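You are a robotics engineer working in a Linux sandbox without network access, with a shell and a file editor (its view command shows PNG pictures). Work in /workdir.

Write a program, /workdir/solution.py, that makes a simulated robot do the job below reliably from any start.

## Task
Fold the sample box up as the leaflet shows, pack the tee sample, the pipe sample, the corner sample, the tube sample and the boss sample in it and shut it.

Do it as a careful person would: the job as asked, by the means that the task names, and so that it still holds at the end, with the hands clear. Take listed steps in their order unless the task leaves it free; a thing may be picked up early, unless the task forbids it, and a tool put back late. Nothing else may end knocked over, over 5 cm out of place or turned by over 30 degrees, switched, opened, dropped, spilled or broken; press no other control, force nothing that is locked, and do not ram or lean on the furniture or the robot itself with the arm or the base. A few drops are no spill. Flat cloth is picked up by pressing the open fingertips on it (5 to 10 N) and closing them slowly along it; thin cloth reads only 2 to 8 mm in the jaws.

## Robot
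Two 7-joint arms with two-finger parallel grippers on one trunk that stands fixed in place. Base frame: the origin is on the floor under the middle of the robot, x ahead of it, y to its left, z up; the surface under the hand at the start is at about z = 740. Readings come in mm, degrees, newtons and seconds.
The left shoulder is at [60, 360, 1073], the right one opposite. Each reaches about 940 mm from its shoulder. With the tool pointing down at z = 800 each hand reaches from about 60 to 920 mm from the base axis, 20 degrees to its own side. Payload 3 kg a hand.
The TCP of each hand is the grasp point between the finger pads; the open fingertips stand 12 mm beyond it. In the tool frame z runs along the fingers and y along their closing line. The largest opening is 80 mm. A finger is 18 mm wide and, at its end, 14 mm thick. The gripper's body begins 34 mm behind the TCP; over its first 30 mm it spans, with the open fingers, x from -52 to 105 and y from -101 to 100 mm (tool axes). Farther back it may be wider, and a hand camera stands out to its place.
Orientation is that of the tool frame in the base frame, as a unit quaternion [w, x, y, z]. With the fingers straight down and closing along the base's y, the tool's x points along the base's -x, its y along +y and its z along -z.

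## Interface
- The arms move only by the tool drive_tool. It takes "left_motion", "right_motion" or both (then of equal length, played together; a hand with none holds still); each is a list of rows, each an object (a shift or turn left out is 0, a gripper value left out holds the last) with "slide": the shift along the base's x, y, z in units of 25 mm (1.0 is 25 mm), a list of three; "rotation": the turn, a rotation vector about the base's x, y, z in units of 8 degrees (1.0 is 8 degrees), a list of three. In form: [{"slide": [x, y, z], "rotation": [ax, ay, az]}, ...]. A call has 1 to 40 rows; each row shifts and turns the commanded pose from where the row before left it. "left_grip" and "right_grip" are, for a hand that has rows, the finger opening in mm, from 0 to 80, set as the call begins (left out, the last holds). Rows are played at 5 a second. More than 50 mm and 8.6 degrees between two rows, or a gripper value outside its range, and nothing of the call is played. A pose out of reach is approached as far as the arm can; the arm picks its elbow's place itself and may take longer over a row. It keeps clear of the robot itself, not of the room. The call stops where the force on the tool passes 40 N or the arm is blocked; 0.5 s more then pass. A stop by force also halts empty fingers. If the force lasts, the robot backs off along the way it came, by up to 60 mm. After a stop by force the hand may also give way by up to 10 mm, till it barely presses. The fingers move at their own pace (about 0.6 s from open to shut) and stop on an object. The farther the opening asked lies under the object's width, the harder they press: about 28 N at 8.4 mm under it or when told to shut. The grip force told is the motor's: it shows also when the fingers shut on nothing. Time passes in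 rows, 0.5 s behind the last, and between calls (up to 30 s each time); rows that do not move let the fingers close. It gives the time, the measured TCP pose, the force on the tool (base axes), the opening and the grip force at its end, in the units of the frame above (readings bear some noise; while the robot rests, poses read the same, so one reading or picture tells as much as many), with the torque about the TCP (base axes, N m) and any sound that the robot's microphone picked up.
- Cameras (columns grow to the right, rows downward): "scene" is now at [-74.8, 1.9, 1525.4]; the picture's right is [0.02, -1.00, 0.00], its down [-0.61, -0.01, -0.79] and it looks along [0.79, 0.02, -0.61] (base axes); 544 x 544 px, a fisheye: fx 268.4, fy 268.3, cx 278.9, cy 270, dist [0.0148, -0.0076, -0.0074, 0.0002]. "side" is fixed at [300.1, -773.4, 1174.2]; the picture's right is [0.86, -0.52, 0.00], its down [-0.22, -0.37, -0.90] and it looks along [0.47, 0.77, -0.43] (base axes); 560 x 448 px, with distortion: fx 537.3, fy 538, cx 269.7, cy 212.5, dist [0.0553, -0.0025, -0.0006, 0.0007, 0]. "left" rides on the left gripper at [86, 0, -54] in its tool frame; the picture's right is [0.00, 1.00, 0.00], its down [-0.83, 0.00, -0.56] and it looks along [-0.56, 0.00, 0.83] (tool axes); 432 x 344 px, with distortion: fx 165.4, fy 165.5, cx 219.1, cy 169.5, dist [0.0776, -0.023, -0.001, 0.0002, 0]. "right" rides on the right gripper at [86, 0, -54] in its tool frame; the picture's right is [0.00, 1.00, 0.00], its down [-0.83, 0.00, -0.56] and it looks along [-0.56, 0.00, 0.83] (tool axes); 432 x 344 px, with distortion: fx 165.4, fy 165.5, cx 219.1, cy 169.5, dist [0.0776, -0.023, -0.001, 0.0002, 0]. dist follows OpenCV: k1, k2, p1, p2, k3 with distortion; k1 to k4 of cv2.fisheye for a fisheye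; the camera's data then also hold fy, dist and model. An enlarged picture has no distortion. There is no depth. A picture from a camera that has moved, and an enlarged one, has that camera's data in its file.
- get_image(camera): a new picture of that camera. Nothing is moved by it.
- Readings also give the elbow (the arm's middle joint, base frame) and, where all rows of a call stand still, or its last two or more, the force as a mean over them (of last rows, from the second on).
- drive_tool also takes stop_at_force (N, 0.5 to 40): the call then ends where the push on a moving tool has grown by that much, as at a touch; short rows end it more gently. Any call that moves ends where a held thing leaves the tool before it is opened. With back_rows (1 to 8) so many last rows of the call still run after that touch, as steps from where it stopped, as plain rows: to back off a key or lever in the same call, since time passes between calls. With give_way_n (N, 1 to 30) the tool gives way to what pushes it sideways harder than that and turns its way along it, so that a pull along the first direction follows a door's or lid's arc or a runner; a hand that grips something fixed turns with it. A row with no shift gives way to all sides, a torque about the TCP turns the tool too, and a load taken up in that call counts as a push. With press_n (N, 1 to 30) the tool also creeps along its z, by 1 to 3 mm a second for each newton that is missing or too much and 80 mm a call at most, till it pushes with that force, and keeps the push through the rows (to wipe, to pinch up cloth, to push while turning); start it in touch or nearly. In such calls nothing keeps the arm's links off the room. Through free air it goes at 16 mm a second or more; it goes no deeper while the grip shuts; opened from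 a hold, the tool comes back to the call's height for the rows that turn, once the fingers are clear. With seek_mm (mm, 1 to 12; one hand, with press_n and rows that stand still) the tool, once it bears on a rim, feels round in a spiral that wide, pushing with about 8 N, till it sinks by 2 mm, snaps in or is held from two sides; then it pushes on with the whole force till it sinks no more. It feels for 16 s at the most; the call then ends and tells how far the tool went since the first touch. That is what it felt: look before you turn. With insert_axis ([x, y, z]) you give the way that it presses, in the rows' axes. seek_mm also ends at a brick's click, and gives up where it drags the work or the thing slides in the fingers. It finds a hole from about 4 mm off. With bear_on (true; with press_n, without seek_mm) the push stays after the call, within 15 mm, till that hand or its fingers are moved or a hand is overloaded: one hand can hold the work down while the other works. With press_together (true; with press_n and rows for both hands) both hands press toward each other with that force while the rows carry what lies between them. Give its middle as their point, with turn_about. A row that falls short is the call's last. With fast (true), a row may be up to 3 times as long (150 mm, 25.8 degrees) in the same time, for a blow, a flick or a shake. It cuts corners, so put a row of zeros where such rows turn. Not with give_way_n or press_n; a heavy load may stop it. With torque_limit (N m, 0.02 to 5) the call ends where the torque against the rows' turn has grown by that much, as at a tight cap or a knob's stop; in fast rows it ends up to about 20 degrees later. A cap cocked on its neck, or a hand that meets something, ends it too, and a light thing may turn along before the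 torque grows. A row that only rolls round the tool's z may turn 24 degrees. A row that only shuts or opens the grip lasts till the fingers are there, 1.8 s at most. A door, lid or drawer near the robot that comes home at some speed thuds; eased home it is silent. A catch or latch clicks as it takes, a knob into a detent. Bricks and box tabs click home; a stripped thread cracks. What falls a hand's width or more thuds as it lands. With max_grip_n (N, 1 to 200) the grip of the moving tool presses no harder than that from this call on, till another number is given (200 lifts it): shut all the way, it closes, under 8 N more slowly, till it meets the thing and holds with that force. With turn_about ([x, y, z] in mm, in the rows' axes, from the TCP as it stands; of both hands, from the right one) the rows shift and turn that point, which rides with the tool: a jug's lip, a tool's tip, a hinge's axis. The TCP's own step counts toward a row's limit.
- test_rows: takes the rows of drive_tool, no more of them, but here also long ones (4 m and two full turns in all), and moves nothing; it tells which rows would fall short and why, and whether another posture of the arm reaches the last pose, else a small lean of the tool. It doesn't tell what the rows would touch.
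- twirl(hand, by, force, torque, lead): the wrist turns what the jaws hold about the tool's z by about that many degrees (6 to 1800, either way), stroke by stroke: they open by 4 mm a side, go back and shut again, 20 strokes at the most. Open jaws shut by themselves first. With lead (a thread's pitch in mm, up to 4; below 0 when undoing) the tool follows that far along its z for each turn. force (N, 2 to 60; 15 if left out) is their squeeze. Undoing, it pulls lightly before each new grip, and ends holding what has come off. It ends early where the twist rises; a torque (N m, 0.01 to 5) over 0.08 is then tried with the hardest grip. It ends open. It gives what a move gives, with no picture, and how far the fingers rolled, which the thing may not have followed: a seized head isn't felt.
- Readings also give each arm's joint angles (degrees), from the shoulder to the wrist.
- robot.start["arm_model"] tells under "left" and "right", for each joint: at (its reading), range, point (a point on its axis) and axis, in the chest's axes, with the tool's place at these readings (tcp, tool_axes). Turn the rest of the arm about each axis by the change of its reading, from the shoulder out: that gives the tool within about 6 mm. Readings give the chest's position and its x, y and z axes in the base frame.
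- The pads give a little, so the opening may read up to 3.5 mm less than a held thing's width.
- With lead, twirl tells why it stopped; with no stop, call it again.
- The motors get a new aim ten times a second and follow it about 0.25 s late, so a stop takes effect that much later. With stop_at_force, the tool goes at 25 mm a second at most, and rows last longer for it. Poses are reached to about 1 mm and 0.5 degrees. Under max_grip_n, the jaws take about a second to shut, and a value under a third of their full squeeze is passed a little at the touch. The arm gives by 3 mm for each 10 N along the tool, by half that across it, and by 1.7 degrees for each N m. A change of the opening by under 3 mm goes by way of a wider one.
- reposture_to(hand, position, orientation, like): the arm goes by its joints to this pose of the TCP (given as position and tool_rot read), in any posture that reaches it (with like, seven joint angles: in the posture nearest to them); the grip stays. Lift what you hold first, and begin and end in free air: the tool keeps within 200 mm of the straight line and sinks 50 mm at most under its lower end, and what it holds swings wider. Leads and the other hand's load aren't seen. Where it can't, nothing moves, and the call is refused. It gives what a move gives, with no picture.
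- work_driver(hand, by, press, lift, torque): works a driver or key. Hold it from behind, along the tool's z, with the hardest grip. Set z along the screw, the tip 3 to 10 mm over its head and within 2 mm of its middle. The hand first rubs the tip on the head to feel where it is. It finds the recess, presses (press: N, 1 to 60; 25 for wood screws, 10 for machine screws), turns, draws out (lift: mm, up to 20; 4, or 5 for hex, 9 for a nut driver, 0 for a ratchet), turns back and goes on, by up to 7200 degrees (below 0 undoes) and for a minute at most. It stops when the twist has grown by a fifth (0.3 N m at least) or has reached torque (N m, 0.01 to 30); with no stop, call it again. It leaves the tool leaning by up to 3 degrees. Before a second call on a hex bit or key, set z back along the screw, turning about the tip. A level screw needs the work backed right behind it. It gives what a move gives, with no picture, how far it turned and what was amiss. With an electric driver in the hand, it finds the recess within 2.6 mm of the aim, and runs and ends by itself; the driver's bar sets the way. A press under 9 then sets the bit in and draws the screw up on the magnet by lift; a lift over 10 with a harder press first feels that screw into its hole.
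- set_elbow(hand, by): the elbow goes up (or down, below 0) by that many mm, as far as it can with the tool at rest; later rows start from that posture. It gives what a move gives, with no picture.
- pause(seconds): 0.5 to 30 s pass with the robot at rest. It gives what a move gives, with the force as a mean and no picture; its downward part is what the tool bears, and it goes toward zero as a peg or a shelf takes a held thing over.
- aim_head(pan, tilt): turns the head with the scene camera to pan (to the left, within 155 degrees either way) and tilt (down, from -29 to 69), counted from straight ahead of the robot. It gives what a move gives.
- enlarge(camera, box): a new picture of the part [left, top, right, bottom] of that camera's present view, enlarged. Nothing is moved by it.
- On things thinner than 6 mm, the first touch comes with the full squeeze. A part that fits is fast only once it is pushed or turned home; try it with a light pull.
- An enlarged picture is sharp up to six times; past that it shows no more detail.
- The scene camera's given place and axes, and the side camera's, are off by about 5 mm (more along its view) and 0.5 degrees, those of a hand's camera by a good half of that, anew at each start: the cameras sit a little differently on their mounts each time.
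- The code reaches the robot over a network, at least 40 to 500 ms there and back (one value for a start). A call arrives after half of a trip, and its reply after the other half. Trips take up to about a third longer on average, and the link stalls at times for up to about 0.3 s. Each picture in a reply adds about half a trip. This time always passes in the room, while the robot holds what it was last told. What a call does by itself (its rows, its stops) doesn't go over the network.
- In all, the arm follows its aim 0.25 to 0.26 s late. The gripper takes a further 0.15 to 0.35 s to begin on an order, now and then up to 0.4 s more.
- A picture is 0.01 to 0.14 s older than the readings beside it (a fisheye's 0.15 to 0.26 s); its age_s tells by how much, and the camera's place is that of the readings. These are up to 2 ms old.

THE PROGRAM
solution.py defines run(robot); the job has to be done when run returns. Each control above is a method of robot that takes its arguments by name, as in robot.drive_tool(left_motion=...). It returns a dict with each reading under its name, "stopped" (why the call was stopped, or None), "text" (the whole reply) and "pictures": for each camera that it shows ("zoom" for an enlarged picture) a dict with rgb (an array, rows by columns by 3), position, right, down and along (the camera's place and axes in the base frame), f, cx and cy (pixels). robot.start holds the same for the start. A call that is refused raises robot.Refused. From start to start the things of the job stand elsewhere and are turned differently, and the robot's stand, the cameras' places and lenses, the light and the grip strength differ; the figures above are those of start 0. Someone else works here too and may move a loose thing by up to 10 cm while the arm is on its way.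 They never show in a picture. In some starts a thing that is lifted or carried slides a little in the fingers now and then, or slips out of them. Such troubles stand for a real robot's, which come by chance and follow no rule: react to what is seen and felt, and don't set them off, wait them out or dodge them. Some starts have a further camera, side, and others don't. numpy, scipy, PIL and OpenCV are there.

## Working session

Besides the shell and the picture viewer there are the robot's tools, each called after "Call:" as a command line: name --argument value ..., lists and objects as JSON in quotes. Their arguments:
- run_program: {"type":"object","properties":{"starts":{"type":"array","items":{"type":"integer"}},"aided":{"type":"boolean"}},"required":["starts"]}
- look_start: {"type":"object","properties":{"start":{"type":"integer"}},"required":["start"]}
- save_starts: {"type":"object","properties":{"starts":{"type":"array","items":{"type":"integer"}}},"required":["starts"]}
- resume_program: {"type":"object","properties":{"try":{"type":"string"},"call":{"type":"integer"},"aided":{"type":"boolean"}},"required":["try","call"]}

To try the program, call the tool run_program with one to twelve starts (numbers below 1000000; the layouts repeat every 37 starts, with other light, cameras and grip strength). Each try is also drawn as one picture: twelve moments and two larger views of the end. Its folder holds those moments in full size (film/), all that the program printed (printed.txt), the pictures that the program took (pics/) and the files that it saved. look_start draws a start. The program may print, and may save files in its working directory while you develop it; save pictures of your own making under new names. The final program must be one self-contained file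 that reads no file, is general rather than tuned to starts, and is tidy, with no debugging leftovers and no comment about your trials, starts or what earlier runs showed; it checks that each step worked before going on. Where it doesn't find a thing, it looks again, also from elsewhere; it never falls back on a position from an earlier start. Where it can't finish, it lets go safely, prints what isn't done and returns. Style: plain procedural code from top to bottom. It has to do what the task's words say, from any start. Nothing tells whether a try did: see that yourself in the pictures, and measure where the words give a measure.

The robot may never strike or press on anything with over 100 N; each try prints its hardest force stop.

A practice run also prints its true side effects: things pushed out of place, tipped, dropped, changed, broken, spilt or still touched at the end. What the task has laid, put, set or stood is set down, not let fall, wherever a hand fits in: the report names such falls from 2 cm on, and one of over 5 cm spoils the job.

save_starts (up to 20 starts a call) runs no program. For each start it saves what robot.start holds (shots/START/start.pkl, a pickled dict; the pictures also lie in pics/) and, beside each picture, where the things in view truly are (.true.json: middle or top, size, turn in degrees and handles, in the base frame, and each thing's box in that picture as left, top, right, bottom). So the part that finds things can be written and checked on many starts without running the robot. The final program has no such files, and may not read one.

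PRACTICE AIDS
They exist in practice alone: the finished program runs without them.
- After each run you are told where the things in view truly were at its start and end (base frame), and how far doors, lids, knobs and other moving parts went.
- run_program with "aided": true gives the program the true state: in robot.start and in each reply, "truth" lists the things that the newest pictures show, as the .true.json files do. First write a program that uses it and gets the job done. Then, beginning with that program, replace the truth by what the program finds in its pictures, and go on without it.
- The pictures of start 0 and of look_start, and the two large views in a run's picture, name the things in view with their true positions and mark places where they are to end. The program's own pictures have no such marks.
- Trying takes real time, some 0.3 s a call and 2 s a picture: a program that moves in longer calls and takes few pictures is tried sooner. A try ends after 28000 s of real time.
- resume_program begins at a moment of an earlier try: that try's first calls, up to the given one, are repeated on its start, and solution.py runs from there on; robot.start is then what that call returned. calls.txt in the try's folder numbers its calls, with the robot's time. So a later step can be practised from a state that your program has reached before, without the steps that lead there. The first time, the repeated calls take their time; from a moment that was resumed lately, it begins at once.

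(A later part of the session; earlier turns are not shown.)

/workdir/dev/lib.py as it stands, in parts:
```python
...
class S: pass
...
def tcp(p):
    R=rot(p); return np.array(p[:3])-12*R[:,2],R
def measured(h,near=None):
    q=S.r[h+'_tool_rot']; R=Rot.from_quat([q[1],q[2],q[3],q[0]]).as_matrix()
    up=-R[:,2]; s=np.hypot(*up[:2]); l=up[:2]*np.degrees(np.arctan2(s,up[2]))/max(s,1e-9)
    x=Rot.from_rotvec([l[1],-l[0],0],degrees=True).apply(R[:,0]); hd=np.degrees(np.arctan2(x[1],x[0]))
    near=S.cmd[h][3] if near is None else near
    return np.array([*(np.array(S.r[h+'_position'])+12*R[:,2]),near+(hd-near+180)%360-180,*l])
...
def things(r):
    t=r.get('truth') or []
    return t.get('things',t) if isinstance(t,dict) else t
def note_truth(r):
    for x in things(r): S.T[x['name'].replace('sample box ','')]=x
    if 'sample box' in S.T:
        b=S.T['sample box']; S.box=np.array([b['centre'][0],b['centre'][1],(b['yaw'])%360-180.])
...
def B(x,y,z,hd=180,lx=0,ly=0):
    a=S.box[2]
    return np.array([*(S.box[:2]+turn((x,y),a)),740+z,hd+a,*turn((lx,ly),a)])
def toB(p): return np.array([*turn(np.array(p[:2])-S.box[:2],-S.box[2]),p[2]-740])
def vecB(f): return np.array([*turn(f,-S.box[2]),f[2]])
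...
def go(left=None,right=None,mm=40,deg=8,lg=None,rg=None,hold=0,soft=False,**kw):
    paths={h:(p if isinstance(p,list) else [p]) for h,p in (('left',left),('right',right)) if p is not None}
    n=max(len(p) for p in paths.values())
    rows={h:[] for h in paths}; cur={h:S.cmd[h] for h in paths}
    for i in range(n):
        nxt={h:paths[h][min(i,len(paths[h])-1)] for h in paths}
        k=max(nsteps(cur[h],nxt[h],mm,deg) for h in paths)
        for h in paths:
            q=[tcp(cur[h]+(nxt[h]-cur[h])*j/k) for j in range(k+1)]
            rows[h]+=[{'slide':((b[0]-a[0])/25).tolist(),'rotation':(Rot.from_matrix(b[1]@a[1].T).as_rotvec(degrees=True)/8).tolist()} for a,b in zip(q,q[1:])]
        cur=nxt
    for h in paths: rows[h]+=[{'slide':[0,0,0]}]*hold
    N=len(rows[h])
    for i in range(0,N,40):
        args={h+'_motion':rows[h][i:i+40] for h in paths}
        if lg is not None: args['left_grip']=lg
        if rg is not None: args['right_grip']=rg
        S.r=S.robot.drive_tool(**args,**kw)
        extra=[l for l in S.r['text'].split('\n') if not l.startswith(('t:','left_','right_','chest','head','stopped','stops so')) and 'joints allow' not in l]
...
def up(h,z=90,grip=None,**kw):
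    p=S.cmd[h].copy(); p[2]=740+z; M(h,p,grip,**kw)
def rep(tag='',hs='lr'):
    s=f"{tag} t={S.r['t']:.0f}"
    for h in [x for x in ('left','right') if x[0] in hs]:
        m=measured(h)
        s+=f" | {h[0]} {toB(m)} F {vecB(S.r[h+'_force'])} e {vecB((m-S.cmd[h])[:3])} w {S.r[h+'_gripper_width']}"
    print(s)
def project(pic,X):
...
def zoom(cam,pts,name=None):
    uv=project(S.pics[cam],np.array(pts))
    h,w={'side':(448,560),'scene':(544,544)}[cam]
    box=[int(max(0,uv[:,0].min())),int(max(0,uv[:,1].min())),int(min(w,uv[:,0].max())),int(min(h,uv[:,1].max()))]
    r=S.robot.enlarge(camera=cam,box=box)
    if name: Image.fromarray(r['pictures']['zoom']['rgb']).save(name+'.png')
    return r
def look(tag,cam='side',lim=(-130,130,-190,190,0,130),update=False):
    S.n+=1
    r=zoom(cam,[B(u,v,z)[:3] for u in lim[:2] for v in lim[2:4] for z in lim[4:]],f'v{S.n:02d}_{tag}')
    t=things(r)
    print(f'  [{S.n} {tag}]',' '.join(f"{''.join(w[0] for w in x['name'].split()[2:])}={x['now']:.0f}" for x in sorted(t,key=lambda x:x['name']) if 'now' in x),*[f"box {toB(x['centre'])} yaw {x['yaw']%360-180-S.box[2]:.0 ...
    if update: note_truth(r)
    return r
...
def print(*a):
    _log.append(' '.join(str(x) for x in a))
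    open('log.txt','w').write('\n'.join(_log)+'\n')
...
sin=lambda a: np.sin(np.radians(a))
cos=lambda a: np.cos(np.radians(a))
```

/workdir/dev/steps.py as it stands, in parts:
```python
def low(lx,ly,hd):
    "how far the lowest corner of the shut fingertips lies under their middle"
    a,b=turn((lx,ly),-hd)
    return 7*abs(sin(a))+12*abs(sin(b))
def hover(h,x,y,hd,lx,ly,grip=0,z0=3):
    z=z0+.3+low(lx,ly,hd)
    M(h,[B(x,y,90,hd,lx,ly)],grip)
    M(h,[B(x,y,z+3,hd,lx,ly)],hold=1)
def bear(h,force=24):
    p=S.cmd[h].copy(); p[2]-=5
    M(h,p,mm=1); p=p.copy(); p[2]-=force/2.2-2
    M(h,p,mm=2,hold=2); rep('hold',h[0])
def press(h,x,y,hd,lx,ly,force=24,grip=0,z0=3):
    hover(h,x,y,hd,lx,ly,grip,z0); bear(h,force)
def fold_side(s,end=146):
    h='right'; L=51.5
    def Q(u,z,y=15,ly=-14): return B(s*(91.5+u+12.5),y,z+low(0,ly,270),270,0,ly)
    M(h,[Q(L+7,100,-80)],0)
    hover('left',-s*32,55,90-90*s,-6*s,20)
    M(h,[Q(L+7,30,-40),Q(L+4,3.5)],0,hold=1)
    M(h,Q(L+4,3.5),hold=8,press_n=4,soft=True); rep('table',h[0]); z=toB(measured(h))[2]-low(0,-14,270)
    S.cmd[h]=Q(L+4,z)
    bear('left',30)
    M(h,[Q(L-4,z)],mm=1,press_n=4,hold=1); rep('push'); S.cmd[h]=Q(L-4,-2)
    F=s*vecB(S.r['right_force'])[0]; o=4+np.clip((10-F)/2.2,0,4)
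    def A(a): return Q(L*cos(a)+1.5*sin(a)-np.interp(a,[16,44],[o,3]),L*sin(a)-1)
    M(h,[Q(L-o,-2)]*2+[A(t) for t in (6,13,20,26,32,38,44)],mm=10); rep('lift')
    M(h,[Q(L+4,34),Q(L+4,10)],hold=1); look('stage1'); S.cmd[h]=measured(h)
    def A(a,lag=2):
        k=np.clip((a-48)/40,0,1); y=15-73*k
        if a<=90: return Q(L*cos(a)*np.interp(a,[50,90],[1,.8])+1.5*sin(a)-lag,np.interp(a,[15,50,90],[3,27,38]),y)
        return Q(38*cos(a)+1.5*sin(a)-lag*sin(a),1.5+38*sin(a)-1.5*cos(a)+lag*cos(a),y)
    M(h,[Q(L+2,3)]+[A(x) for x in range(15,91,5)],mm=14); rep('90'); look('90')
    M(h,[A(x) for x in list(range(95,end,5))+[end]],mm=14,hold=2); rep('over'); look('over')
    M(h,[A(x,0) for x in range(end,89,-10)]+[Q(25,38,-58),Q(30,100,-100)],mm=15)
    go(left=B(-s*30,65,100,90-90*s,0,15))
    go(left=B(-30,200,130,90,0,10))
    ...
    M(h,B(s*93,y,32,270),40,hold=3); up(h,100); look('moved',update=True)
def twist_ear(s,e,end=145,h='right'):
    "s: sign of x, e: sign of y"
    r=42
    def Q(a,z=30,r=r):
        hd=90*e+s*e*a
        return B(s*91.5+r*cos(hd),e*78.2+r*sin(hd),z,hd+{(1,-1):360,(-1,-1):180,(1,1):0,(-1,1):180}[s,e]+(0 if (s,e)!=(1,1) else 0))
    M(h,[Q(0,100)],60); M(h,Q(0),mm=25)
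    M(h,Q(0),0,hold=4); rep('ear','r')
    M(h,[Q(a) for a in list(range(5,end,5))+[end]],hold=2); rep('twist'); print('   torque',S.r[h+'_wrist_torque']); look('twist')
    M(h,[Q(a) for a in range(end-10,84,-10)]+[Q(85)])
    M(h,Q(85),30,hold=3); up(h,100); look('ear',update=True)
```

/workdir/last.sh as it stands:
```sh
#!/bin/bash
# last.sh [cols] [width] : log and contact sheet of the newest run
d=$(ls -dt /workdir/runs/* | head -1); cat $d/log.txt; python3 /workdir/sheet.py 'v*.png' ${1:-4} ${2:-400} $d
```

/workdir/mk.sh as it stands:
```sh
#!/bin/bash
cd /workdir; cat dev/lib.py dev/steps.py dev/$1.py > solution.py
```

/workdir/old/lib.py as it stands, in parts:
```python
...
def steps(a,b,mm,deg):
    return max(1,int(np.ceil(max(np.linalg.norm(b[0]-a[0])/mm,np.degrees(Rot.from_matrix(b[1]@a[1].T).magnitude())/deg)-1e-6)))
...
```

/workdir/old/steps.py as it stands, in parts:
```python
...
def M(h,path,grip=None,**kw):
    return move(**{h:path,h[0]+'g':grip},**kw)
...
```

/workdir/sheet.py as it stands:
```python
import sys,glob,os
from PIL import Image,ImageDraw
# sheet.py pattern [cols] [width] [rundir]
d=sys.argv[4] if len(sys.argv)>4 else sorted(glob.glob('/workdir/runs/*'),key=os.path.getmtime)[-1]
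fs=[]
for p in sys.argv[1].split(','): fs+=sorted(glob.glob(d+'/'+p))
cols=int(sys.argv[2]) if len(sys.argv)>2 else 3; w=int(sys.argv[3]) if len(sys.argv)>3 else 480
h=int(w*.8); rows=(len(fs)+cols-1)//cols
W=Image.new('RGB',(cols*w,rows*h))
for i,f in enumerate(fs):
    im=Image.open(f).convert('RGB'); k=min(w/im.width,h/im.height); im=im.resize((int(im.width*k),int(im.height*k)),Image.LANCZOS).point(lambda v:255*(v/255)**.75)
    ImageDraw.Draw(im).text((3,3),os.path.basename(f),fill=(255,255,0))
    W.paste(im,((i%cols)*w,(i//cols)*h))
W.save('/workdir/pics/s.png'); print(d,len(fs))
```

```bash
cd /workdir && ./last.sh
```

```text
lean 0 z0 3 rest 16.4
 a16 (16.8, array([ 1., -0.]), 0) t=29 | r [154.1  14.8   4.5] F [2.4 0.6 0.3] e [ 1.7 -0.2 -0.2] w 0.2
 a19 (21.1, array([ 1., -0.]), 0) t=31 | r [152.4  14.6   8.2] F [ 4.5 -0.9  0.6] e [ 2.4 -0.4  0.9] w 0.2
 a22 (24.3, array([ 1., -0.]), 0) t=33 | r [151.3  15.   10.7] F [ 6.  -0.7  0.7] e [2.1 0.  0.9] w 0.2
 a25 (26.3, array([ 1., -0.]), 0) t=34 | r [150.3  14.8  12.1] F [ 5.8 -2.2  0.6] e [ 2.2 -0.2 -0.2] w 0.2
 a28 (29.9, array([0., 0.]), 0) t=36 | r [148.9  14.9  14.9] F [ 5.9 -0.6  0.9] e [ 2.1 -0.1  0.2] w 0.2
 a31 (33.5, array([0., 0.]), 0) t=38 | r [147.3  15.   17.8] F [ 5.3 -1.4  1.2] e [ 1.8 -0.   0.8] w 0.2
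lean 0 z0 9 rest 17.6
 a18 (18.4, array([0., 0.]), 0) t=43 | r [153.3  15.7  10.8] F [3.  1.5 0.1] e [1.2 0.7 0.1] w 0.2
 a21 (22.9, array([-0., -1.]), 0) t=45 | r [151.5  15.2  14.7] F [5.7 0.8 0.5] e [1.8 0.2 1.4] w 0.2
 a24 (25.3, array([-0., -1.]), 0) t=46 | r [150.8  15.   16.5] F [4.8 1.2 0.1] e [ 2.1 -0.   0.7] w 0.2
 a27 (28.4, array([-0., -1.]), 0) t=48 | r [149.3  14.5  19.1] F [5.1 0.9 0. ] e [ 1.7 -0.5  0.9] w 0.2
 a30 (31.5, array([-0., -1.]), 0) t=50 | r [148.   14.4  21.4] F [ 4.7 -0.4 -0.3] e [ 1.7 -0.6  0.8] w 0.2
 a33 (33.5, array([-0., -1.]), 0) t=52 | r [147.1  14.4  22.8] F [5.  0.6 0.3] e [ 2.2 -0.6 -0.1] w 0.2
lean 15 z0 1.5 rest 17.5
 a18 (17.5, array([-0., -1.]), 0) t=57 | r [152.3  14.5   6. ] F [0.2 0.5 1. ] e [ 0.6 -0.5 -0.3] w 0.2
 a20 (19.4, array([-0., -1.]), 0) t=59 | r [150.7  14.7   7.7] F [3.3 0.1 0.2] e [ 1.4 -0.3 -1.2] w 0.2
 a24 (23.6, array([-0., -1.]), 0) t=60 | r [149.1  14.8  11.2] F [4.3 0.2 1.5] e [ 0.8 -0.2 -0.2] w 0.2
 a26 (26.4, array([-0., -1.]), 0) t=62 | r [148.   14.6  13.4] F [4.4 0.  0.7] e [ 0.9 -0.4 -0.4] w 0.2
 a30 (28.7, array([-0., -1.]), 0) t=64 | r [147.4  14.7  15.2] F [ 4.5 -1.6  0.3] e [ 1.5 -0.3 -1. ] w 0.2
 a32 (32.0, array([-0., -1.]), 0) t=66 | r [145.8  14.8  17.7] F [ 4.3 -1.2 -0.9] e [ 1.3 -0.2 -0.8] w 0.2Traceback (most recent call last):
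    fh = fp.fileno()
         ^^^^^^^^^
AttributeError: '_idat' object has no attribute 'fileno'

During handling of the above exception, another exception occurred:

Traceback (most recent call last):
  File "/workdir/sheet.py", line 14, in <module>
    W.save('/workdir/pics/s.png'); print(d,len(fs))
    ~~~~~~^^^^^^^^^^^^^^^^^^^^^^^
ValueError: cannot write empty image
```

```bash
cd /workdir && sed -i 's/^W=Image.new/if not fs: sys.exit()\nW=Image.new/' sheet.py && cat >> dev/steps.py <<'E'
def state(update=False):
    r=zoom('side',[B(u,v,z)[:3] for u in (-140,140) for v in (-150,150) for z in (0,60)])
    t={x['name'].replace('sample box ',''):x for x in things(r)}
    b=t.get('sample box')
    s=' '.join(f"{''.join(w[0] for w in k.split())}={x['now']:.0f}" for k,x in sorted(t.items()) if abs(x.get('now',0))>1)
    if b: s+=f" box {toB(b['centre'])[:2]} {(b['yaw']-S.box[2])%360-180:.0f}"
    if update: note_truth(r)
    return s
E
cat > dev/e9.py <<'E'
def main():
    h='right'
    for hd,lx,ly,d in ((180,0,0,-1),(180,45,0,1),(90+0,0,-45,-1),(180,30,0,-1)):
      if hd==90: hd=270; ly=45; continue
      for F in (6,18):
        z=3+low(lx,ly,hd)
        M(h,[B(0,-40,60,hd,lx,ly),B(0,-40,z+3,hd,lx,ly)],0,hold=1)
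        M(h,S.cmd[h],hold=6,press_n=F,soft=True)
        p=S.cmd[h].copy(); p[0]+=30*d
        M(h,p,mm=3,press_n=F,soft=True); rep(f'drag {hd} {lx} {ly} F{F} d{30*d}','r'); up(h,40); print('    ',state(True))
    # edge pushes
    for mode in ('press','hover'):
        M(h,[B(165,-55,40,180,-15,0),B(165,-55,5,180,-15,0)],80,hold=1)
        M(h,S.cmd[h],hold=8,press_n=3,soft=True); rep('table','r')
        p=S.cmd[h].copy(); p[0]-=60
        if mode=='press': M(h,p,mm=6,press_n=3,soft=True)
        else:
            q=S.cmd[h].copy(); q[2]+=2.5; M(h,q,hold=1); rep('raised','r'); p[2]+=2.5; M(h,p,mm=6,soft=True)
        rep(mode,'r'); up(h,40); print('    ',state(True))
E
./mk.sh e9
```

```text
(no output)
```

Call:
run_program --starts '[10]' --aided true

```text
start 10: the program ran to its end; ended at 11 s after 7 calls; force stops 1, the hardest at 40 N; side effects: sample box is still touched; picture: runs/022_start10/film.png
truly, at the start (base frame, mm): sample box middle [580.0, -180.0, 741.0], turned -178.0 degrees; tee sample middle [473.0, 99.0, 755.0], turned 21.0 degrees; sample box inside top [580.0, -182.0, 743.0], turned -178.0 degrees; pipe sample middle [426.0, 270.0, 755.0], turned 73.0 degrees; corner sample middle [703.0, 52.0, 755.0], turned 73.0 degrees; tube sample middle [616.0, 116.0, 755.0], turned -82.0 degrees; boss sample middle [539.0, 154.0, 754.0], turned 12.0 degrees; sample box right side middle [463.0, -185.0, 741.0], turned to 0.0 degrees (shut 90.0, open 0.0); sample box right back ear middle [468.0, -292.0, 741.0], turned to 0.0 degrees (shut 90.0, open 0.0); sample box right front ear middle [458.0, -78.0, 741.0], turned to -0.0 degrees (shut 90.0, open 0.0); sample box back wall middle [584.0, -288.0, 741.0], turned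 to -0.0 degrees (shut 90.0, open 0.0); sample box front wall middle [575.0, -73.0, 741.0], turned to -0.0 degrees (shut 90.0, open 0.0); sample box wall top middle [574.0, -44.0, 741.0], turned to -0.0 degrees (shut 90.0, open 0.0); sample box inner wall middle [573.0, -16.0, 741.0], turned to -0.0 degrees (shut 90.0, open 0.0); sample box left side middle [697.0, -175.0, 741.0], turned to 0.0 degrees (shut 90.0, open 0.0); sample box right lid wing middle [482.0, -397.0, 741.0], turned to 0.0 degrees (shut 90.0, open 0.0)
truly, at the end (base frame, mm): sample box middle [558.0, -179.0, 741.0], turned -177.0 degrees; tee sample middle [473.0, 99.0, 755.0], turned 21.0 degrees; sample box inside top [558.0, -181.0, 743.0], turned -177.0 degrees; pipe sample middle [426.0, 270.0, 755.0], turned 73.0 degrees; corner sample middle [703.0, 52.0, 755.0], turned 73.0 degrees; tube sample middle [616.0, 116.0, 755.0], turned -82.0 degrees; boss sample middle [539.0, 154.0, 754.0], turned 12.0 degrees; sample box back wall middle [563.0, -287.0, 742.0], turned to 0.0 degrees (shut 90.0, open 0.0); sample box right side middle [441.0, -185.0, 742.0], turned to 0.1 degrees (shut 90.0, open 0.0); sample box left side middle [675.0, -174.0, 742.0], turned to 0.1 degrees (shut 90.0, open 0.0); sample box right back ear middle [447.0, -292.0, 742.0], turned to 0.1 degrees (shut 90.0, open 0.0); sample box left back ear middle [680.0, -280.0, 742.0], turned to 0.1 degrees (shut 90.0, open 0.0); sample box front wall middle [553.0, -72.0, 742.0], turned to 0.0 degrees (shut 90.0, open 0.0); sample box lid middle [569.0, -388.0, 742.0], turned to -0.0 degrees (shut 90.0, open 0.0); sample box wall top middle [551.0, -43.0, 742.0], turned to 0.0 degrees (shut 90.0, open 0.0); sample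 box right front ear middle [436.0, -78.0, 742.0], turned to 0.0 degrees (shut 90.0, open 0.0)
truly, parts that move: sample box right side turns from 90 (shut) to 0 (open) degrees: 0 at the start, 0 to 0.1 on the way, 0.1 at the end; sample box right back ear turns from 90 (shut) to 0 (open) degrees: 0 at the start, 0 to 0.1 on the way, 0.1 at the end; sample box right front ear turns from 90 (shut) to 0 (open) degrees: -0 at the start, -0 to -0 on the way, 0 at the end; sample box back wall turns from 90 (shut) to 0 (open) degrees: -0 at the start, -0 to -0 on the way, 0 at the end; sample box front wall turns from 90 (shut) to 0 (open) degrees: -0 at the start, -0 to -0 on the way, 0 at the end; sample box wall top turns from 90 (shut) to 0 (open) degrees: -0 at the start, -0 to -0 on the way, 0 at the end; sample box inner wall turns from 90 (shut) to 0 (open) degrees: -0 at the start, -0 to -0 on the way, -0 at the end; sample box left side turns from 90 (shut) to 0 (open) degrees: 0 at the start, 0 to 0.1 on the way, 0.1 at the end
```

```bash
cd /workdir && ./last.sh
```

```text
drag 180 0 0 F6 d-30 t=8 | r [-29.1 -39.6   3.2] F [ 3.  -0.6  6.3] e [0. 0. 0.] w 0.0
      box [-22.    1.8] 1
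  stopped: stopped in row 4 (right hand): the force on the tool passed its limit at 40 N (the reading
ABORT stopped
  [1 abort] bw=0 fw=0 lbe=0 ls=0 l=-0 rbe=0 rfe=0 rs=0 wt=0 box [0. 0. 1.] yaw 0 tilt 0
/workdir/runs/022_start10 1
```

```bash
cd /workdir && python3 - <<'E'
s=open('dev/lib.py').read()
s=s.replace("""            q=[tcp(cur[h]+(nxt[h]-cur[h])*j/k) for j in range(k+1)]
""","""            ts=[j/k for j in range(k+1)]
            if i==n-1 and max(np.linalg.norm((nxt[g]-cur[g])[:3]) for g in paths)/k>10: ts=ts[:-1]+[1-.45/k,1-.18/k,1-.05/k,1]
            q=[tcp(cur[h]+(nxt[h]-cur[h])*t) for t in ts]
""")
open('dev/lib.py','w').write(s)
E
./mk.sh e9
```

```text
(no output)
```

Call:
run_program --starts '[10]' --aided true

```text
start 10: the program ran to its end; ended at 58 s after 32 calls; force stops 2, the hardest at 40 N; side effects: none; picture: runs/023_start10/film.png
truly, at the start (base frame, mm): sample box middle [580.0, -180.0, 741.0], turned -178.0 degrees; tee sample middle [473.0, 99.0, 755.0], turned 21.0 degrees; sample box inside top [580.0, -182.0, 743.0], turned -178.0 degrees; pipe sample middle [426.0, 270.0, 755.0], turned 73.0 degrees; corner sample middle [703.0, 52.0, 755.0], turned 73.0 degrees; tube sample middle [616.0, 116.0, 755.0], turned -82.0 degrees; boss sample middle [539.0, 154.0, 754.0], turned 12.0 degrees; sample box right side middle [463.0, -185.0, 741.0], turned to 0.0 degrees (shut 90.0, open 0.0); sample box right back ear middle [468.0, -292.0, 741.0], turned to 0.0 degrees (shut 90.0, open 0.0); sample box right front ear middle [458.0, -78.0, 741.0], turned to -0.0 degrees (shut 90.0, open 0.0); sample box back wall middle [584.0, -288.0, 741.0], turned to -0.0 degrees (shut 90.0, open 0.0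); sample box front wall middle [575.0, -73.0, 741.0], turned to -0.0 degrees (shut 90.0, open 0.0); sample box wall top middle [574.0, -44.0, 741.0], turned to -0.0 degrees (shut 90.0, open 0.0); sample box inner wall middle [573.0, -16.0, 741.0], turned to -0.0 degrees (shut 90.0, open 0.0); sample box left side middle [697.0, -175.0, 741.0], turned to 0.0 degrees (shut 90.0, open 0.0); sample box right lid wing middle [482.0, -397.0, 741.0], turned to 0.0 degrees (shut 90.0, open 0.0)
truly, at the end (base frame, mm): sample box middle [514.0, -179.0, 741.0], turned -176.0 degrees; tee sample middle [473.0, 99.0, 755.0], turned 21.0 degrees; sample box inside top [515.0, -180.0, 743.0], turned -176.0 degrees; pipe sample middle [426.0, 270.0, 755.0], turned 73.0 degrees; corner sample middle [703.0, 52.0, 755.0], turned 73.0 degrees; tube sample middle [616.0, 116.0, 755.0], turned -82.0 degrees; boss sample middle [539.0, 154.0, 754.0], turned 12.0 degrees; sample box left side middle [631.0, -171.0, 742.0], turned to 0.2 degrees (shut 90.0, open 0.0); sample box left back ear middle [638.0, -278.0, 742.0], turned to 0.2 degrees (shut 90.0, open 0.0); sample box left front ear middle [625.0, -64.0, 742.0], turned to 0.3 degrees (shut 90.0, open 0.0); sample box back wall middle [521.0, -286.0, 742.0], turned to 0.0 degrees (shut 90.0, open 0.0); sample box left lid wing middle [634.0, -384.0, 742.0], turned to 0.0 degrees (shut 90.0, open 0.0); sample box lid middle [527.0, -387.0, 742.0], turned to -0.0 degrees (shut 90.0, open 0.0); sample box front wall middle [508.0, -71.0, 742.0], turned to 0.0 degrees (shut 90.0, open 0.0); leaflet middle [919.0, -194.0, 873.0], turned -82.0 degrees; sample box wall top middle [506.0, -43.0, 742.0], turned to 0.0 degrees (shut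 90.0, open 0.0)
truly, parts that move: sample box right side turns from 90 (shut) to 0 (open) degrees: 0 at the start, 0 to 0.3 on the way, 0.3 at the end; sample box right back ear turns from 90 (shut) to 0 (open) degrees: 0 at the start, 0 to 0.2 on the way, 0.2 at the end; sample box right front ear turns from 90 (shut) to 0 (open) degrees: -0 at the start, -0 to 0.3 on the way, 0.3 at the end; sample box back wall turns from 90 (shut) to 0 (open) degrees: -0 at the start, -0 to 0.1 on the way, 0 at the end; sample box front wall turns from 90 (shut) to 0 (open) degrees: -0 at the start, -0 to 0.2 on the way, 0 at the end; sample box wall top turns from 90 (shut) to 0 (open) degrees: -0 at the start, -0 to -0 on the way, 0 at the end; sample box inner wall turns from 90 (shut) to 0 (open) degrees: -0 at the start, -0 to -0 on the way, -0 at the end; sample box left side turns from 90 (shut) to 0 (open) degrees: 0 at the start, 0 to 0.2 on the way, 0.2 at the end
```

```bash
cd /workdir && ./last.sh
```

```text
drag 180 0 0 F6 d-30 t=8 | r [-28.3 -39.3   3.1] F [2.5 0.4 5.1] e [0. 0. 0.] w 0.0
      box [-18.    0.6] 1
drag 180 0 0 F18 d-30 t=17 | r [-25.  -38.7   3.1] F [ 7.9 -0.5 17.7] e [0. 0. 0.] w 0.0
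      box [-24.    1.3] 0
drag 180 45 0 F6 d30 t=27 | r [ 23.4 -40.    9.5] F [-6.7 -0.  20.3] e [0. 0. 0.] w 0.0
      box [20. -1.] 0
  stopped: stopped in row 5 (right hand): the force on the tool passed its limit at 40 N (the reading
drag 180 45 0 F18 d30 t=35 | r [  1.7 -39.9   9.4] F [0.9 1.2 5.5] e [0. 0. 0.] w 0.0
      box [0.1 1. ] 0
drag 180 30 0 F6 d-30 t=44 | r [-31.1 -39.1   7.7] F [ 1.  -0.1  3.4] e [0. 0. 0.] w 0.0
      box [-15.    0.8] 0
drag 180 30 0 F18 d-30 t=53 | r [-31.5 -38.3   7.2] F [ 6.3 -0.6 15.9] e [0. 0. 0.] w 0.0
      box [-29.    1.5] 1
  stopped: stopped in row 11 (right hand): the force on the tool passed its limit at 40 N (the readin
ABORT stopped
  [1 abort] bw=0 fw=0 lbe=0 lfe=0 llw=0 ls=0 l=-0 wt=0 box [0. 0. 1.] yaw 0 tilt 0
/workdir/runs/023_start10 1
```

```bash
cd /workdir && cat t4.py | head -60; python3 - <<'E'
import json,glob,pickle,numpy as np
L=pickle.load(open('layouts.pkl','rb'))
names=set()
for i in range(37):
    T={}
    for f in glob.glob(f'shots/{i}/pics/*.true.json'):
        d=json.load(open(f)); 
        for x in (d['things'] if isinstance(d,dict) else d): T[x['name']]=x; names.add(x['name'])
    l=T.get('leaflet')
    if l: print(i,int(L[i][0]),l['centre'],l.get('size'),l.get('yaw'),l.get('tilt'))
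print([n for n in names if 'sample' not in n])
E
```

```text
import sys,json,glob; sys.path.insert(0,'dev')
import pickle,numpy as np,cv2
from lib import project
k=1/3.
xs=np.arange(250,1150,1/k); ys=np.arange(-750,550,1/k)
Y,X=np.meshgrid(ys,xs)
Pp=np.stack([X,Y,np.full_like(X,740)],-1).reshape(-1,3)
H=[(67,-192),(89,-189),(93,-139),(141,-139),(143,137),(130,263),(70,329)]
OUT=np.array(H+[(-a,b) for a,b in H[::-1]],np.float32)
L={}
for s in range(37):
    d=pickle.load(open(f'shots/{s}/start.pkl','rb')); p=d['pictures']['scene']
    uv=project(p,Pp).reshape(X.shape+(2,)).astype(np.float32)
    im=cv2.remap(p['rgb'],uv[...,0],uv[...,1],cv2.INTER_LINEAR).astype(float)
    teal=((im[...,1]-im[...,0])/(im.sum(-1)+1)>.06)&((im[...,2]-im[...,1])/(im.sum(-1)+1)<.09)
    fr=teal[:,(ys>-500)&(ys<300)].mean(1); edge=xs[np.argmax(fr>.5)]
    T={}
    for f in sorted(glob.glob(f'shots/{s}/pics/*.true.json')):
        for t in json.load(open(f))['things']: T[t['name']]=t
    sm=np.array([T[n+' sample']['centre'][:2] for n in ('tee','pipe','corner','tube','boss')])
    L[s]=dict(edge=edge+15,samples=sm,box=T['sample box']['centre'][:2],yaw=T['sample box']['yaw'])
    o=f'{s:2d} edge {edge+15:.0f} maxS {np.hypot(*(sm-[60,360]).T).max():.0f} |'
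    for yaw in (180,-165,-150,-135,0):
        if (yaw==0)!=(s in (6,27)): continue
        a=np.radians(yaw); R=np.array([[np.cos(a),-np.sin(a)],[np.sin(a),np.cos(a)]])
        x=edge+15+91.5*abs(np.cos(a))+81.5*abs(np.sin(a))+8-abs(np.sin(a))*30
        for y in np.arange(-450,100,5):
            q=(sm-[x,y])@R
            if min(-cv2.pointPolygonTest(OUT,(float(a),float(b)),True) for a,b in q)<65: break
        o+=f' ({x:.0f},{y:.0f}) {np.hypot(x-60,y-360):.0f} |'
    print(o)
pickle.dump(L,open('layouts.pkl','wb'))Traceback (most recent call last):
  File "<stdin>", line 10, in <module>
KeyError: 0
```

```bash
cd /workdir && python3 - <<'E'
import json,glob,pickle,numpy as np,cv2,sys
sys.path.insert(0,'dev')
from lib import project
L=pickle.load(open('layouts.pkl','rb'))
names=set(); ims=[]
k=1/7.
xs=np.arange(1300,250,-1/k); ys=np.arange(900,-950,-1/k)
Y,X=np.meshgrid(ys,xs); Pp=np.stack([X,Y,np.full_like(X,740)],-1).reshape(-1,3)
for i in range(37):
    T={}
    for f in glob.glob(f'shots/{i}/pics/*.true.json'):
        for x in json.load(open(f))['things']: T[x['name']]=x; names.add(x['name'])
    l=T.get('leaflet')
    if l: print(i,int(L[i]['edge']),l['centre'],l.get('size'),l.get('yaw'),l.get('tilt'))
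    p=pickle.load(open(f'shots/{i}/start.pkl','rb'))['pictures']['scene']
    uv=project(p,Pp).reshape(X.shape+(2,)).astype(np.float32)
    im=cv2.remap(p['rgb'],uv[...,0],uv[...,1],cv2.INTER_LINEAR); cv2.putText(im,str(i),(2,14),0,.5,(255,255,0)); ims.append(im)
print([n for n in names if 'sample' not in n])
ims+=[ims[0]*0]*5
cv2.imwrite('pics/s.png',np.vstack([np.hstack(ims[j:j+6]) for j in range(0,42,6)])[...,::-1])
E
```

```text
23 397 [928.0, -224.0, 873.0] [420.0, 193.0, 265.0] -74.0 0
['leaflet']
```

View /workdir/pics/s.png

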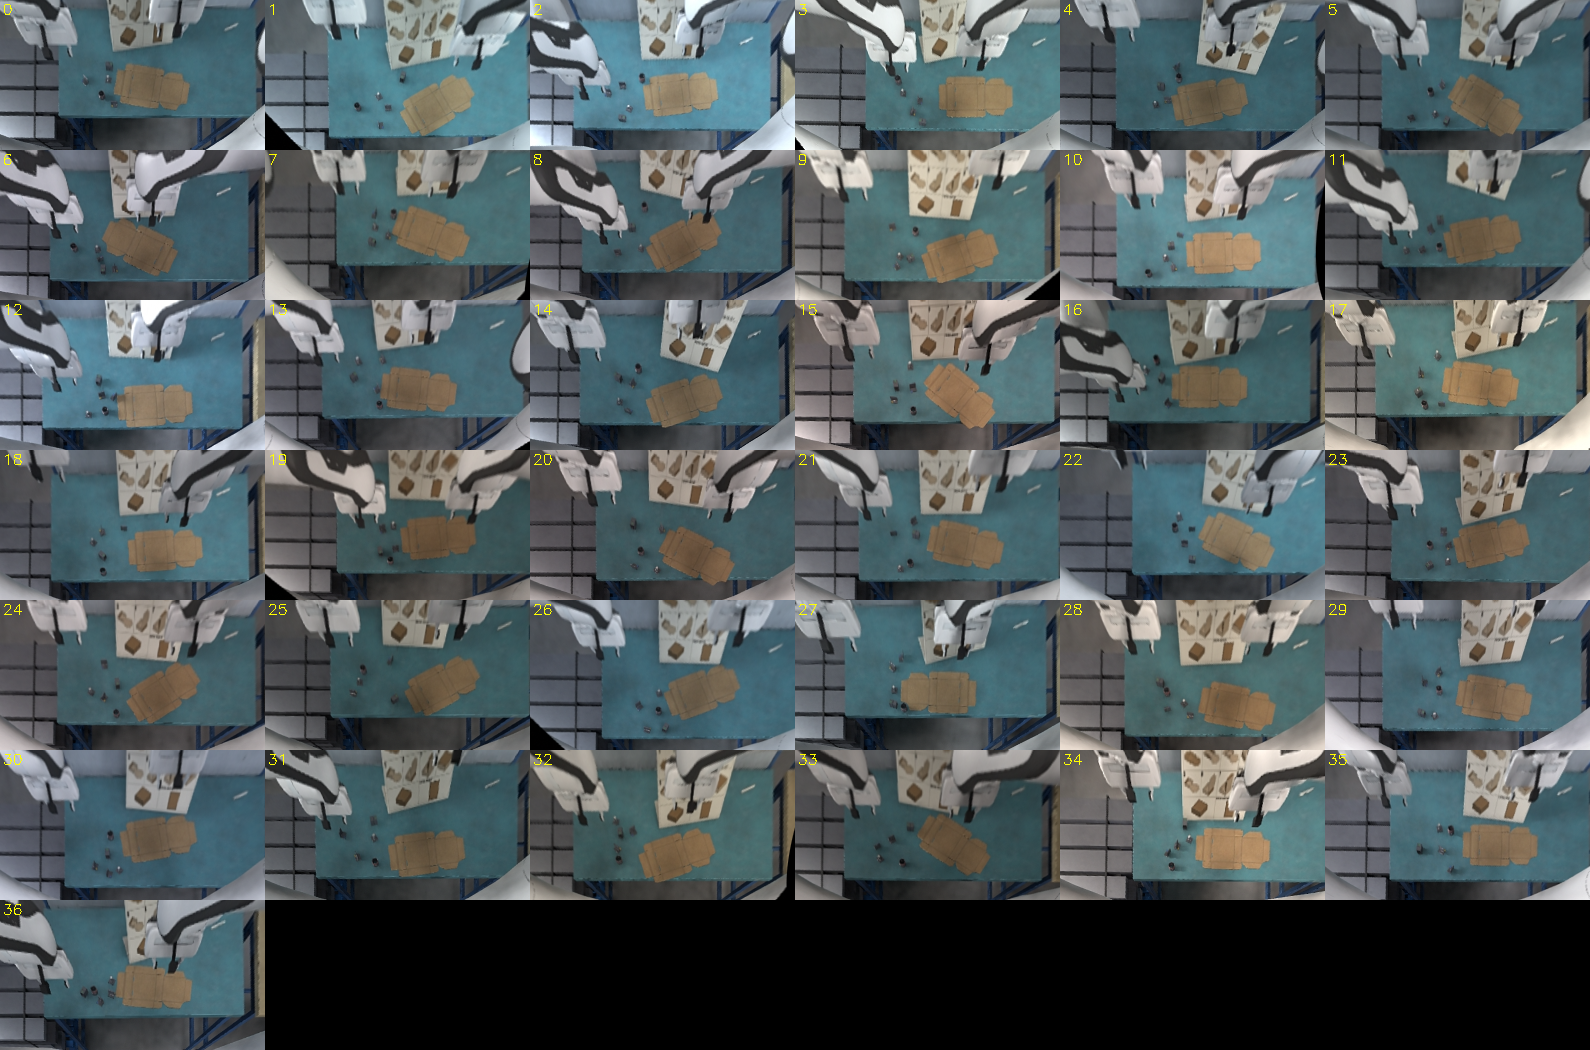

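```bash
cd /workdir
python3 - <<'E'
s=open('dev/lib.py').read()
s=s.replace("""    n=max(len(p) for p in paths.values())
""","""    for h in paths:
        if np.linalg.norm(S.r[h+'_force'])<2.5 and np.linalg.norm((measured(h)-S.cmd[h])[:3])>3.5 and S.r[h+'_finger_force']>=0: S.cmd[h]=measured(h)
    n=max(len(p) for p in paths.values())
""")
open('dev/lib.py','w').write(s)
s=open('dev/steps.py').read()
a=s.index('def fold_side'); b=s.index("def twist_ear")
s=s[:a]+'''def pushing(th,L,d,beta,w=9,lead=0):
    "tip middle (out, up from the hinge) of a finger leaning out by beta that holds a panel at th"
    t=np.array([cos(th),sin(th)]); n=np.array([sin(th),-cos(th)]); a=np.array([sin(beta),cos(beta)]); e=np.array([-cos(beta),sin(beta)])
    if th+beta<90: return L*t+1.5*n-d*a-(w-lead)*e
    c=(L-d)*t+(1.5-lead)*n
    return c-w*e+n*max(0,2*w*(n@e))
def drag(goal):
    h='right'
    hover(h,0,0,180-S.box[2]+360*(S.box[2]>90),0,0)
    M(h,S.cmd[h],hold=5,press_n=18,soft=True)
    p=S.cmd[h].copy(); p[:2]=goal
    M(h,p,mm=5,press_n=18,soft=True); rep('drag','r'); up(h,60,hold=1); S.cmd[h]=measured(h); print(state(True))
def hold_base(s,y=30,force=26):
    hover('left',-s*38,y,90+90*s,-9*s,12)
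def fold_over(s,a0,d0,y=0,end=146):
    h='right'; L=51.5
    def A(th,lead=1.5,back=0):
        beta=np.interp(th,[60,140],[20,35]); u,z=pushing(th,L,np.interp(th,[30,60],[d0,11]),beta,9,lead)
        return B(s*(91.5+u+back),y,1.5+z,180,s*beta,-8)
    p=A(a0,0,8); p[2]=800
    M(h,[p,A(a0,0,8)],0,hold=1)
    if a0==0: bear('left',26)
    M(h,[A(a0,0)]+[A(t) for t in range(a0+4,91,5)],mm=8); rep('90'); look('90')
    M(h,[A(t) for t in list(range(95,end,5))+[end]],mm=14,hold=2); rep('over'); look('over')
    M(h,[A(t,0) for t in range(end,89,-10)]+[A(85,0,15)],mm=15); up(h,100)
def friction_lift(s=1,y=10):
    h='right'; L=51.5
    def Q(u,z,ly=-14): return B(s*(91.5+u+12.5),y,z+low(0,ly,270),270,0,ly)
    M(h,[Q(L+7,100),Q(L+4,3.5)],0,hold=1)
    M(h,Q(L+4,3.5),hold=8,press_n=4,soft=True); rep('table',h[0]); z=toB(measured(h))[2]-low(0,-14,270)
    S.cmd[h]=Q(L+4,z)
    bear('left',30)
    M(h,[Q(L-4,z)],mm=1,press_n=4,hold=1); rep('push'); S.cmd[h]=Q(L-4,-2)
    F=s*vecB(S.r['right_force'])[0]; o=4+np.clip((10-F)/2.2,0,4)
    def A(a): return Q(L*cos(a)+1.5*sin(a)-np.interp(a,[16,44],[o,3]),L*sin(a)-1)
    M(h,[Q(L-o,-2)]*2+[A(t) for t in (6,13,20,26,32,38,44,50,55)],mm=10); rep('lift')
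    M(h,[Q(L+6,45),Q(L+8,70)],hold=1); look('stage1'); S.cmd[h]=measured(h)
def park_left():
    up('left',110); M('left',B(-30,220,150,90,0,10))
def move_blank(s,goal,y=-55):
    h='right'
    M(h,[B(s*96,y,100,270),B(s*96,y,32,270)],60,mm=25)
    M(h,B(s*93,y,32,270),0,hold=5); rep('pinched','r')
    a=S.box.copy(); goal=np.array(goal,float); path=[]
    for k in np.linspace(0,1,12)[1:]:
        S.box=a+(goal-a)*k; path.append(B(s*93,y,32+(k<1),270))
    M(h,path,mm=15,deg=4,hold=2); rep('moved','r')
    M(h,B(s*93,y,32,270),40,hold=3); up(h,100); look('moved',update=True)
'''+'''def twist_ear(h,s,e,end=145):
    "s: sign of x, e: sign of y"
    def Q(a,z=33,r=42):
        hd=90*e+s*e*a
        return B(s*92.5+r*cos(hd),e*78.2+r*sin(hd),z,hd+{(1,-1):360,(-1,-1):180,(1,1):0,(-1,1):0}[s,e])
    M(h,[Q(0,100)],50); M(h,Q(0),mm=25)
    M(h,Q(0),0,hold=4); rep('ear',h[0])
    M(h,[Q(a) for a in list(range(5,end,5))+[end]],hold=2); rep('twist',h[0]); print('   torque',S.r[h+'_wrist_torque']); look('twist')
    M(h,[Q(a) for a in range(end-10,84,-10)]+[Q(85)])
    M(h,Q(85),30,hold=3); up(h,100); print(state(True))
'''+s[s.index('def state'):]
open('dev/steps.py','w').write(s)
E
cat > dev/e7.py <<'E'
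def main():
    edge=352
    drag((edge+90,S.box[1]-30))
    M('right',B(-170,-60,100,180,-20,0))
    hold_base(-1); fold_over(-1,0,12); park_left(); print(state(True))
    move_blank(-1,(edge+110,-220,0))
    M('right',B(170,-60,120,270))
    hold_base(1); friction_lift(); fold_over(1,20,7); park_left(); print(state(True))
    M('right',B(0,-120,110,270))
    press('left',0,170,90,0,18,force=20)
    twist_ear('right',1,-1)
    twist_ear('right',-1,-1)
    up('left',120)
    press('right',0,-180,270,0,-15,force=20)
    twist_ear('left',1,1)
    twist_ear('left',-1,1)
    up('right',120); look('end')
E
./mk.sh e7
```

```text
(no output)
```

Call:
run_program --starts '[10]' --aided true

```text
start 10: the program ran to its end; ended at 26 s after 11 calls; force stops 2, the hardest at 40 N; side effects: none; picture: runs/024_start10/film.png
truly, at the start (base frame, mm): sample box middle [580.0, -180.0, 741.0], turned -178.0 degrees; tee sample middle [473.0, 99.0, 755.0], turned 21.0 degrees; sample box inside top [580.0, -182.0, 743.0], turned -178.0 degrees; pipe sample middle [426.0, 270.0, 755.0], turned 73.0 degrees; corner sample middle [703.0, 52.0, 755.0], turned 73.0 degrees; tube sample middle [616.0, 116.0, 755.0], turned -82.0 degrees; boss sample middle [539.0, 154.0, 754.0], turned 12.0 degrees; sample box right side middle [463.0, -185.0, 741.0], turned to 0.0 degrees (shut 90.0, open 0.0); sample box right back ear middle [468.0, -292.0, 741.0], turned to 0.0 degrees (shut 90.0, open 0.0); sample box right front ear middle [458.0, -78.0, 741.0], turned to -0.0 degrees (shut 90.0, open 0.0); sample box back wall middle [584.0, -288.0, 741.0], turned to -0.0 degrees (shut 90.0, open 0.0); sample box front wall middle [575.0, -73.0, 741.0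], turned to -0.0 degrees (shut 90.0, open 0.0); sample box wall top middle [574.0, -44.0, 741.0], turned to -0.0 degrees (shut 90.0, open 0.0); sample box inner wall middle [573.0, -16.0, 741.0], turned to -0.0 degrees (shut 90.0, open 0.0); sample box left side middle [697.0, -175.0, 741.0], turned to 0.0 degrees (shut 90.0, open 0.0); sample box right lid wing middle [482.0, -397.0, 741.0], turned to 0.0 degrees (shut 90.0, open 0.0)
truly, at the end (base frame, mm): sample box middle [533.0, -189.0, 741.0], turned -176.0 degrees; tee sample middle [473.0, 99.0, 755.0], turned 21.0 degrees; sample box inside top [533.0, -191.0, 743.0], turned -176.0 degrees; pipe sample middle [426.0, 270.0, 755.0], turned 73.0 degrees; corner sample middle [703.0, 52.0, 755.0], turned 73.0 degrees; tube sample middle [616.0, 116.0, 755.0], turned -82.0 degrees; boss sample middle [539.0, 154.0, 754.0], turned 12.0 degrees; sample box right side middle [416.0, -198.0, 742.0], turned to 0.3 degrees (shut 90.0, open 0.0); sample box left side middle [650.0, -180.0, 742.0], turned to 0.1 degrees (shut 90.0, open 0.0); sample box front wall middle [525.0, -82.0, 742.0], turned to 0.1 degrees (shut 90.0, open 0.0); sample box left front ear middle [642.0, -73.0, 742.0], turned to -0.0 degrees (shut 90.0, open 0.0); sample box wall top middle [523.0, -54.0, 742.0], turned to -0.0 degrees (shut 90.0, open 0.0); sample box right front ear middle [408.0, -91.0, 742.0], turned to -0.0 degrees (shut 90.0, open 0.0); sample box right back ear middle [425.0, -305.0, 742.0], turned to 0.3 degrees (shut 90.0, open 0.0); sample box inner wall middle [521.0, -25.0, 742.0], turned to -0.0 degrees (shut 90.0, open 0.0); sample box back wall middle [541.0, -296.0, 742.0], turned to 0.0 degrees (shut 90.0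, open 0.0)
truly, parts that move: sample box right side turns from 90 (shut) to 0 (open) degrees: 0 at the start, 0 to 0.3 on the way, 0.3 at the end; sample box right back ear turns from 90 (shut) to 0 (open) degrees: 0 at the start, 0 to 0.3 on the way, 0.3 at the end; sample box right front ear turns from 90 (shut) to 0 (open) degrees: -0 at the start, -0 to -0 on the way, -0 at the end; sample box back wall turns from 90 (shut) to 0 (open) degrees: -0 at the start, -0 to -0 on the way, 0 at the end; sample box front wall turns from 90 (shut) to 0 (open) degrees: -0 at the start, -0 to 0.1 on the way, 0.1 at the end; sample box wall top turns from 90 (shut) to 0 (open) degrees: -0 at the start, -0 to -0 on the way, -0 at the end; sample box inner wall turns from 90 (shut) to 0 (open) degrees: -0 at the start, -0 to -0 on the way, -0 at the end; sample box left side turns from 90 (shut) to 0 (open) degrees: 0 at the start, 0 to 0.1 on the way, 0.1 at the end
```

```bash
cd /workdir && ./last.sh
```

```text
  stopped: stopped in row 13 (right hand): the force on the tool passed its limit at 40 N (the readin
drag t=10 | r [-49.8  -9.7   3.9] F [ 1.4 -0.   0.9] e [0. 0. 0.] w 0.0
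 box [-47.3  -7.4] 2
  stopped: stopped in row 6 (right hand): the force on the tool passed its limit at 40 N (the reading
ABORT stopped
  [1 abort] bw=0 fw=0 iw=-0 lfe=-0 ls=0 rbe=0 rfe=-0 rs=0 wt=-0 box [0. 0. 1.] yaw 0 tilt 0
/workdir/runs/024_start10 1
```

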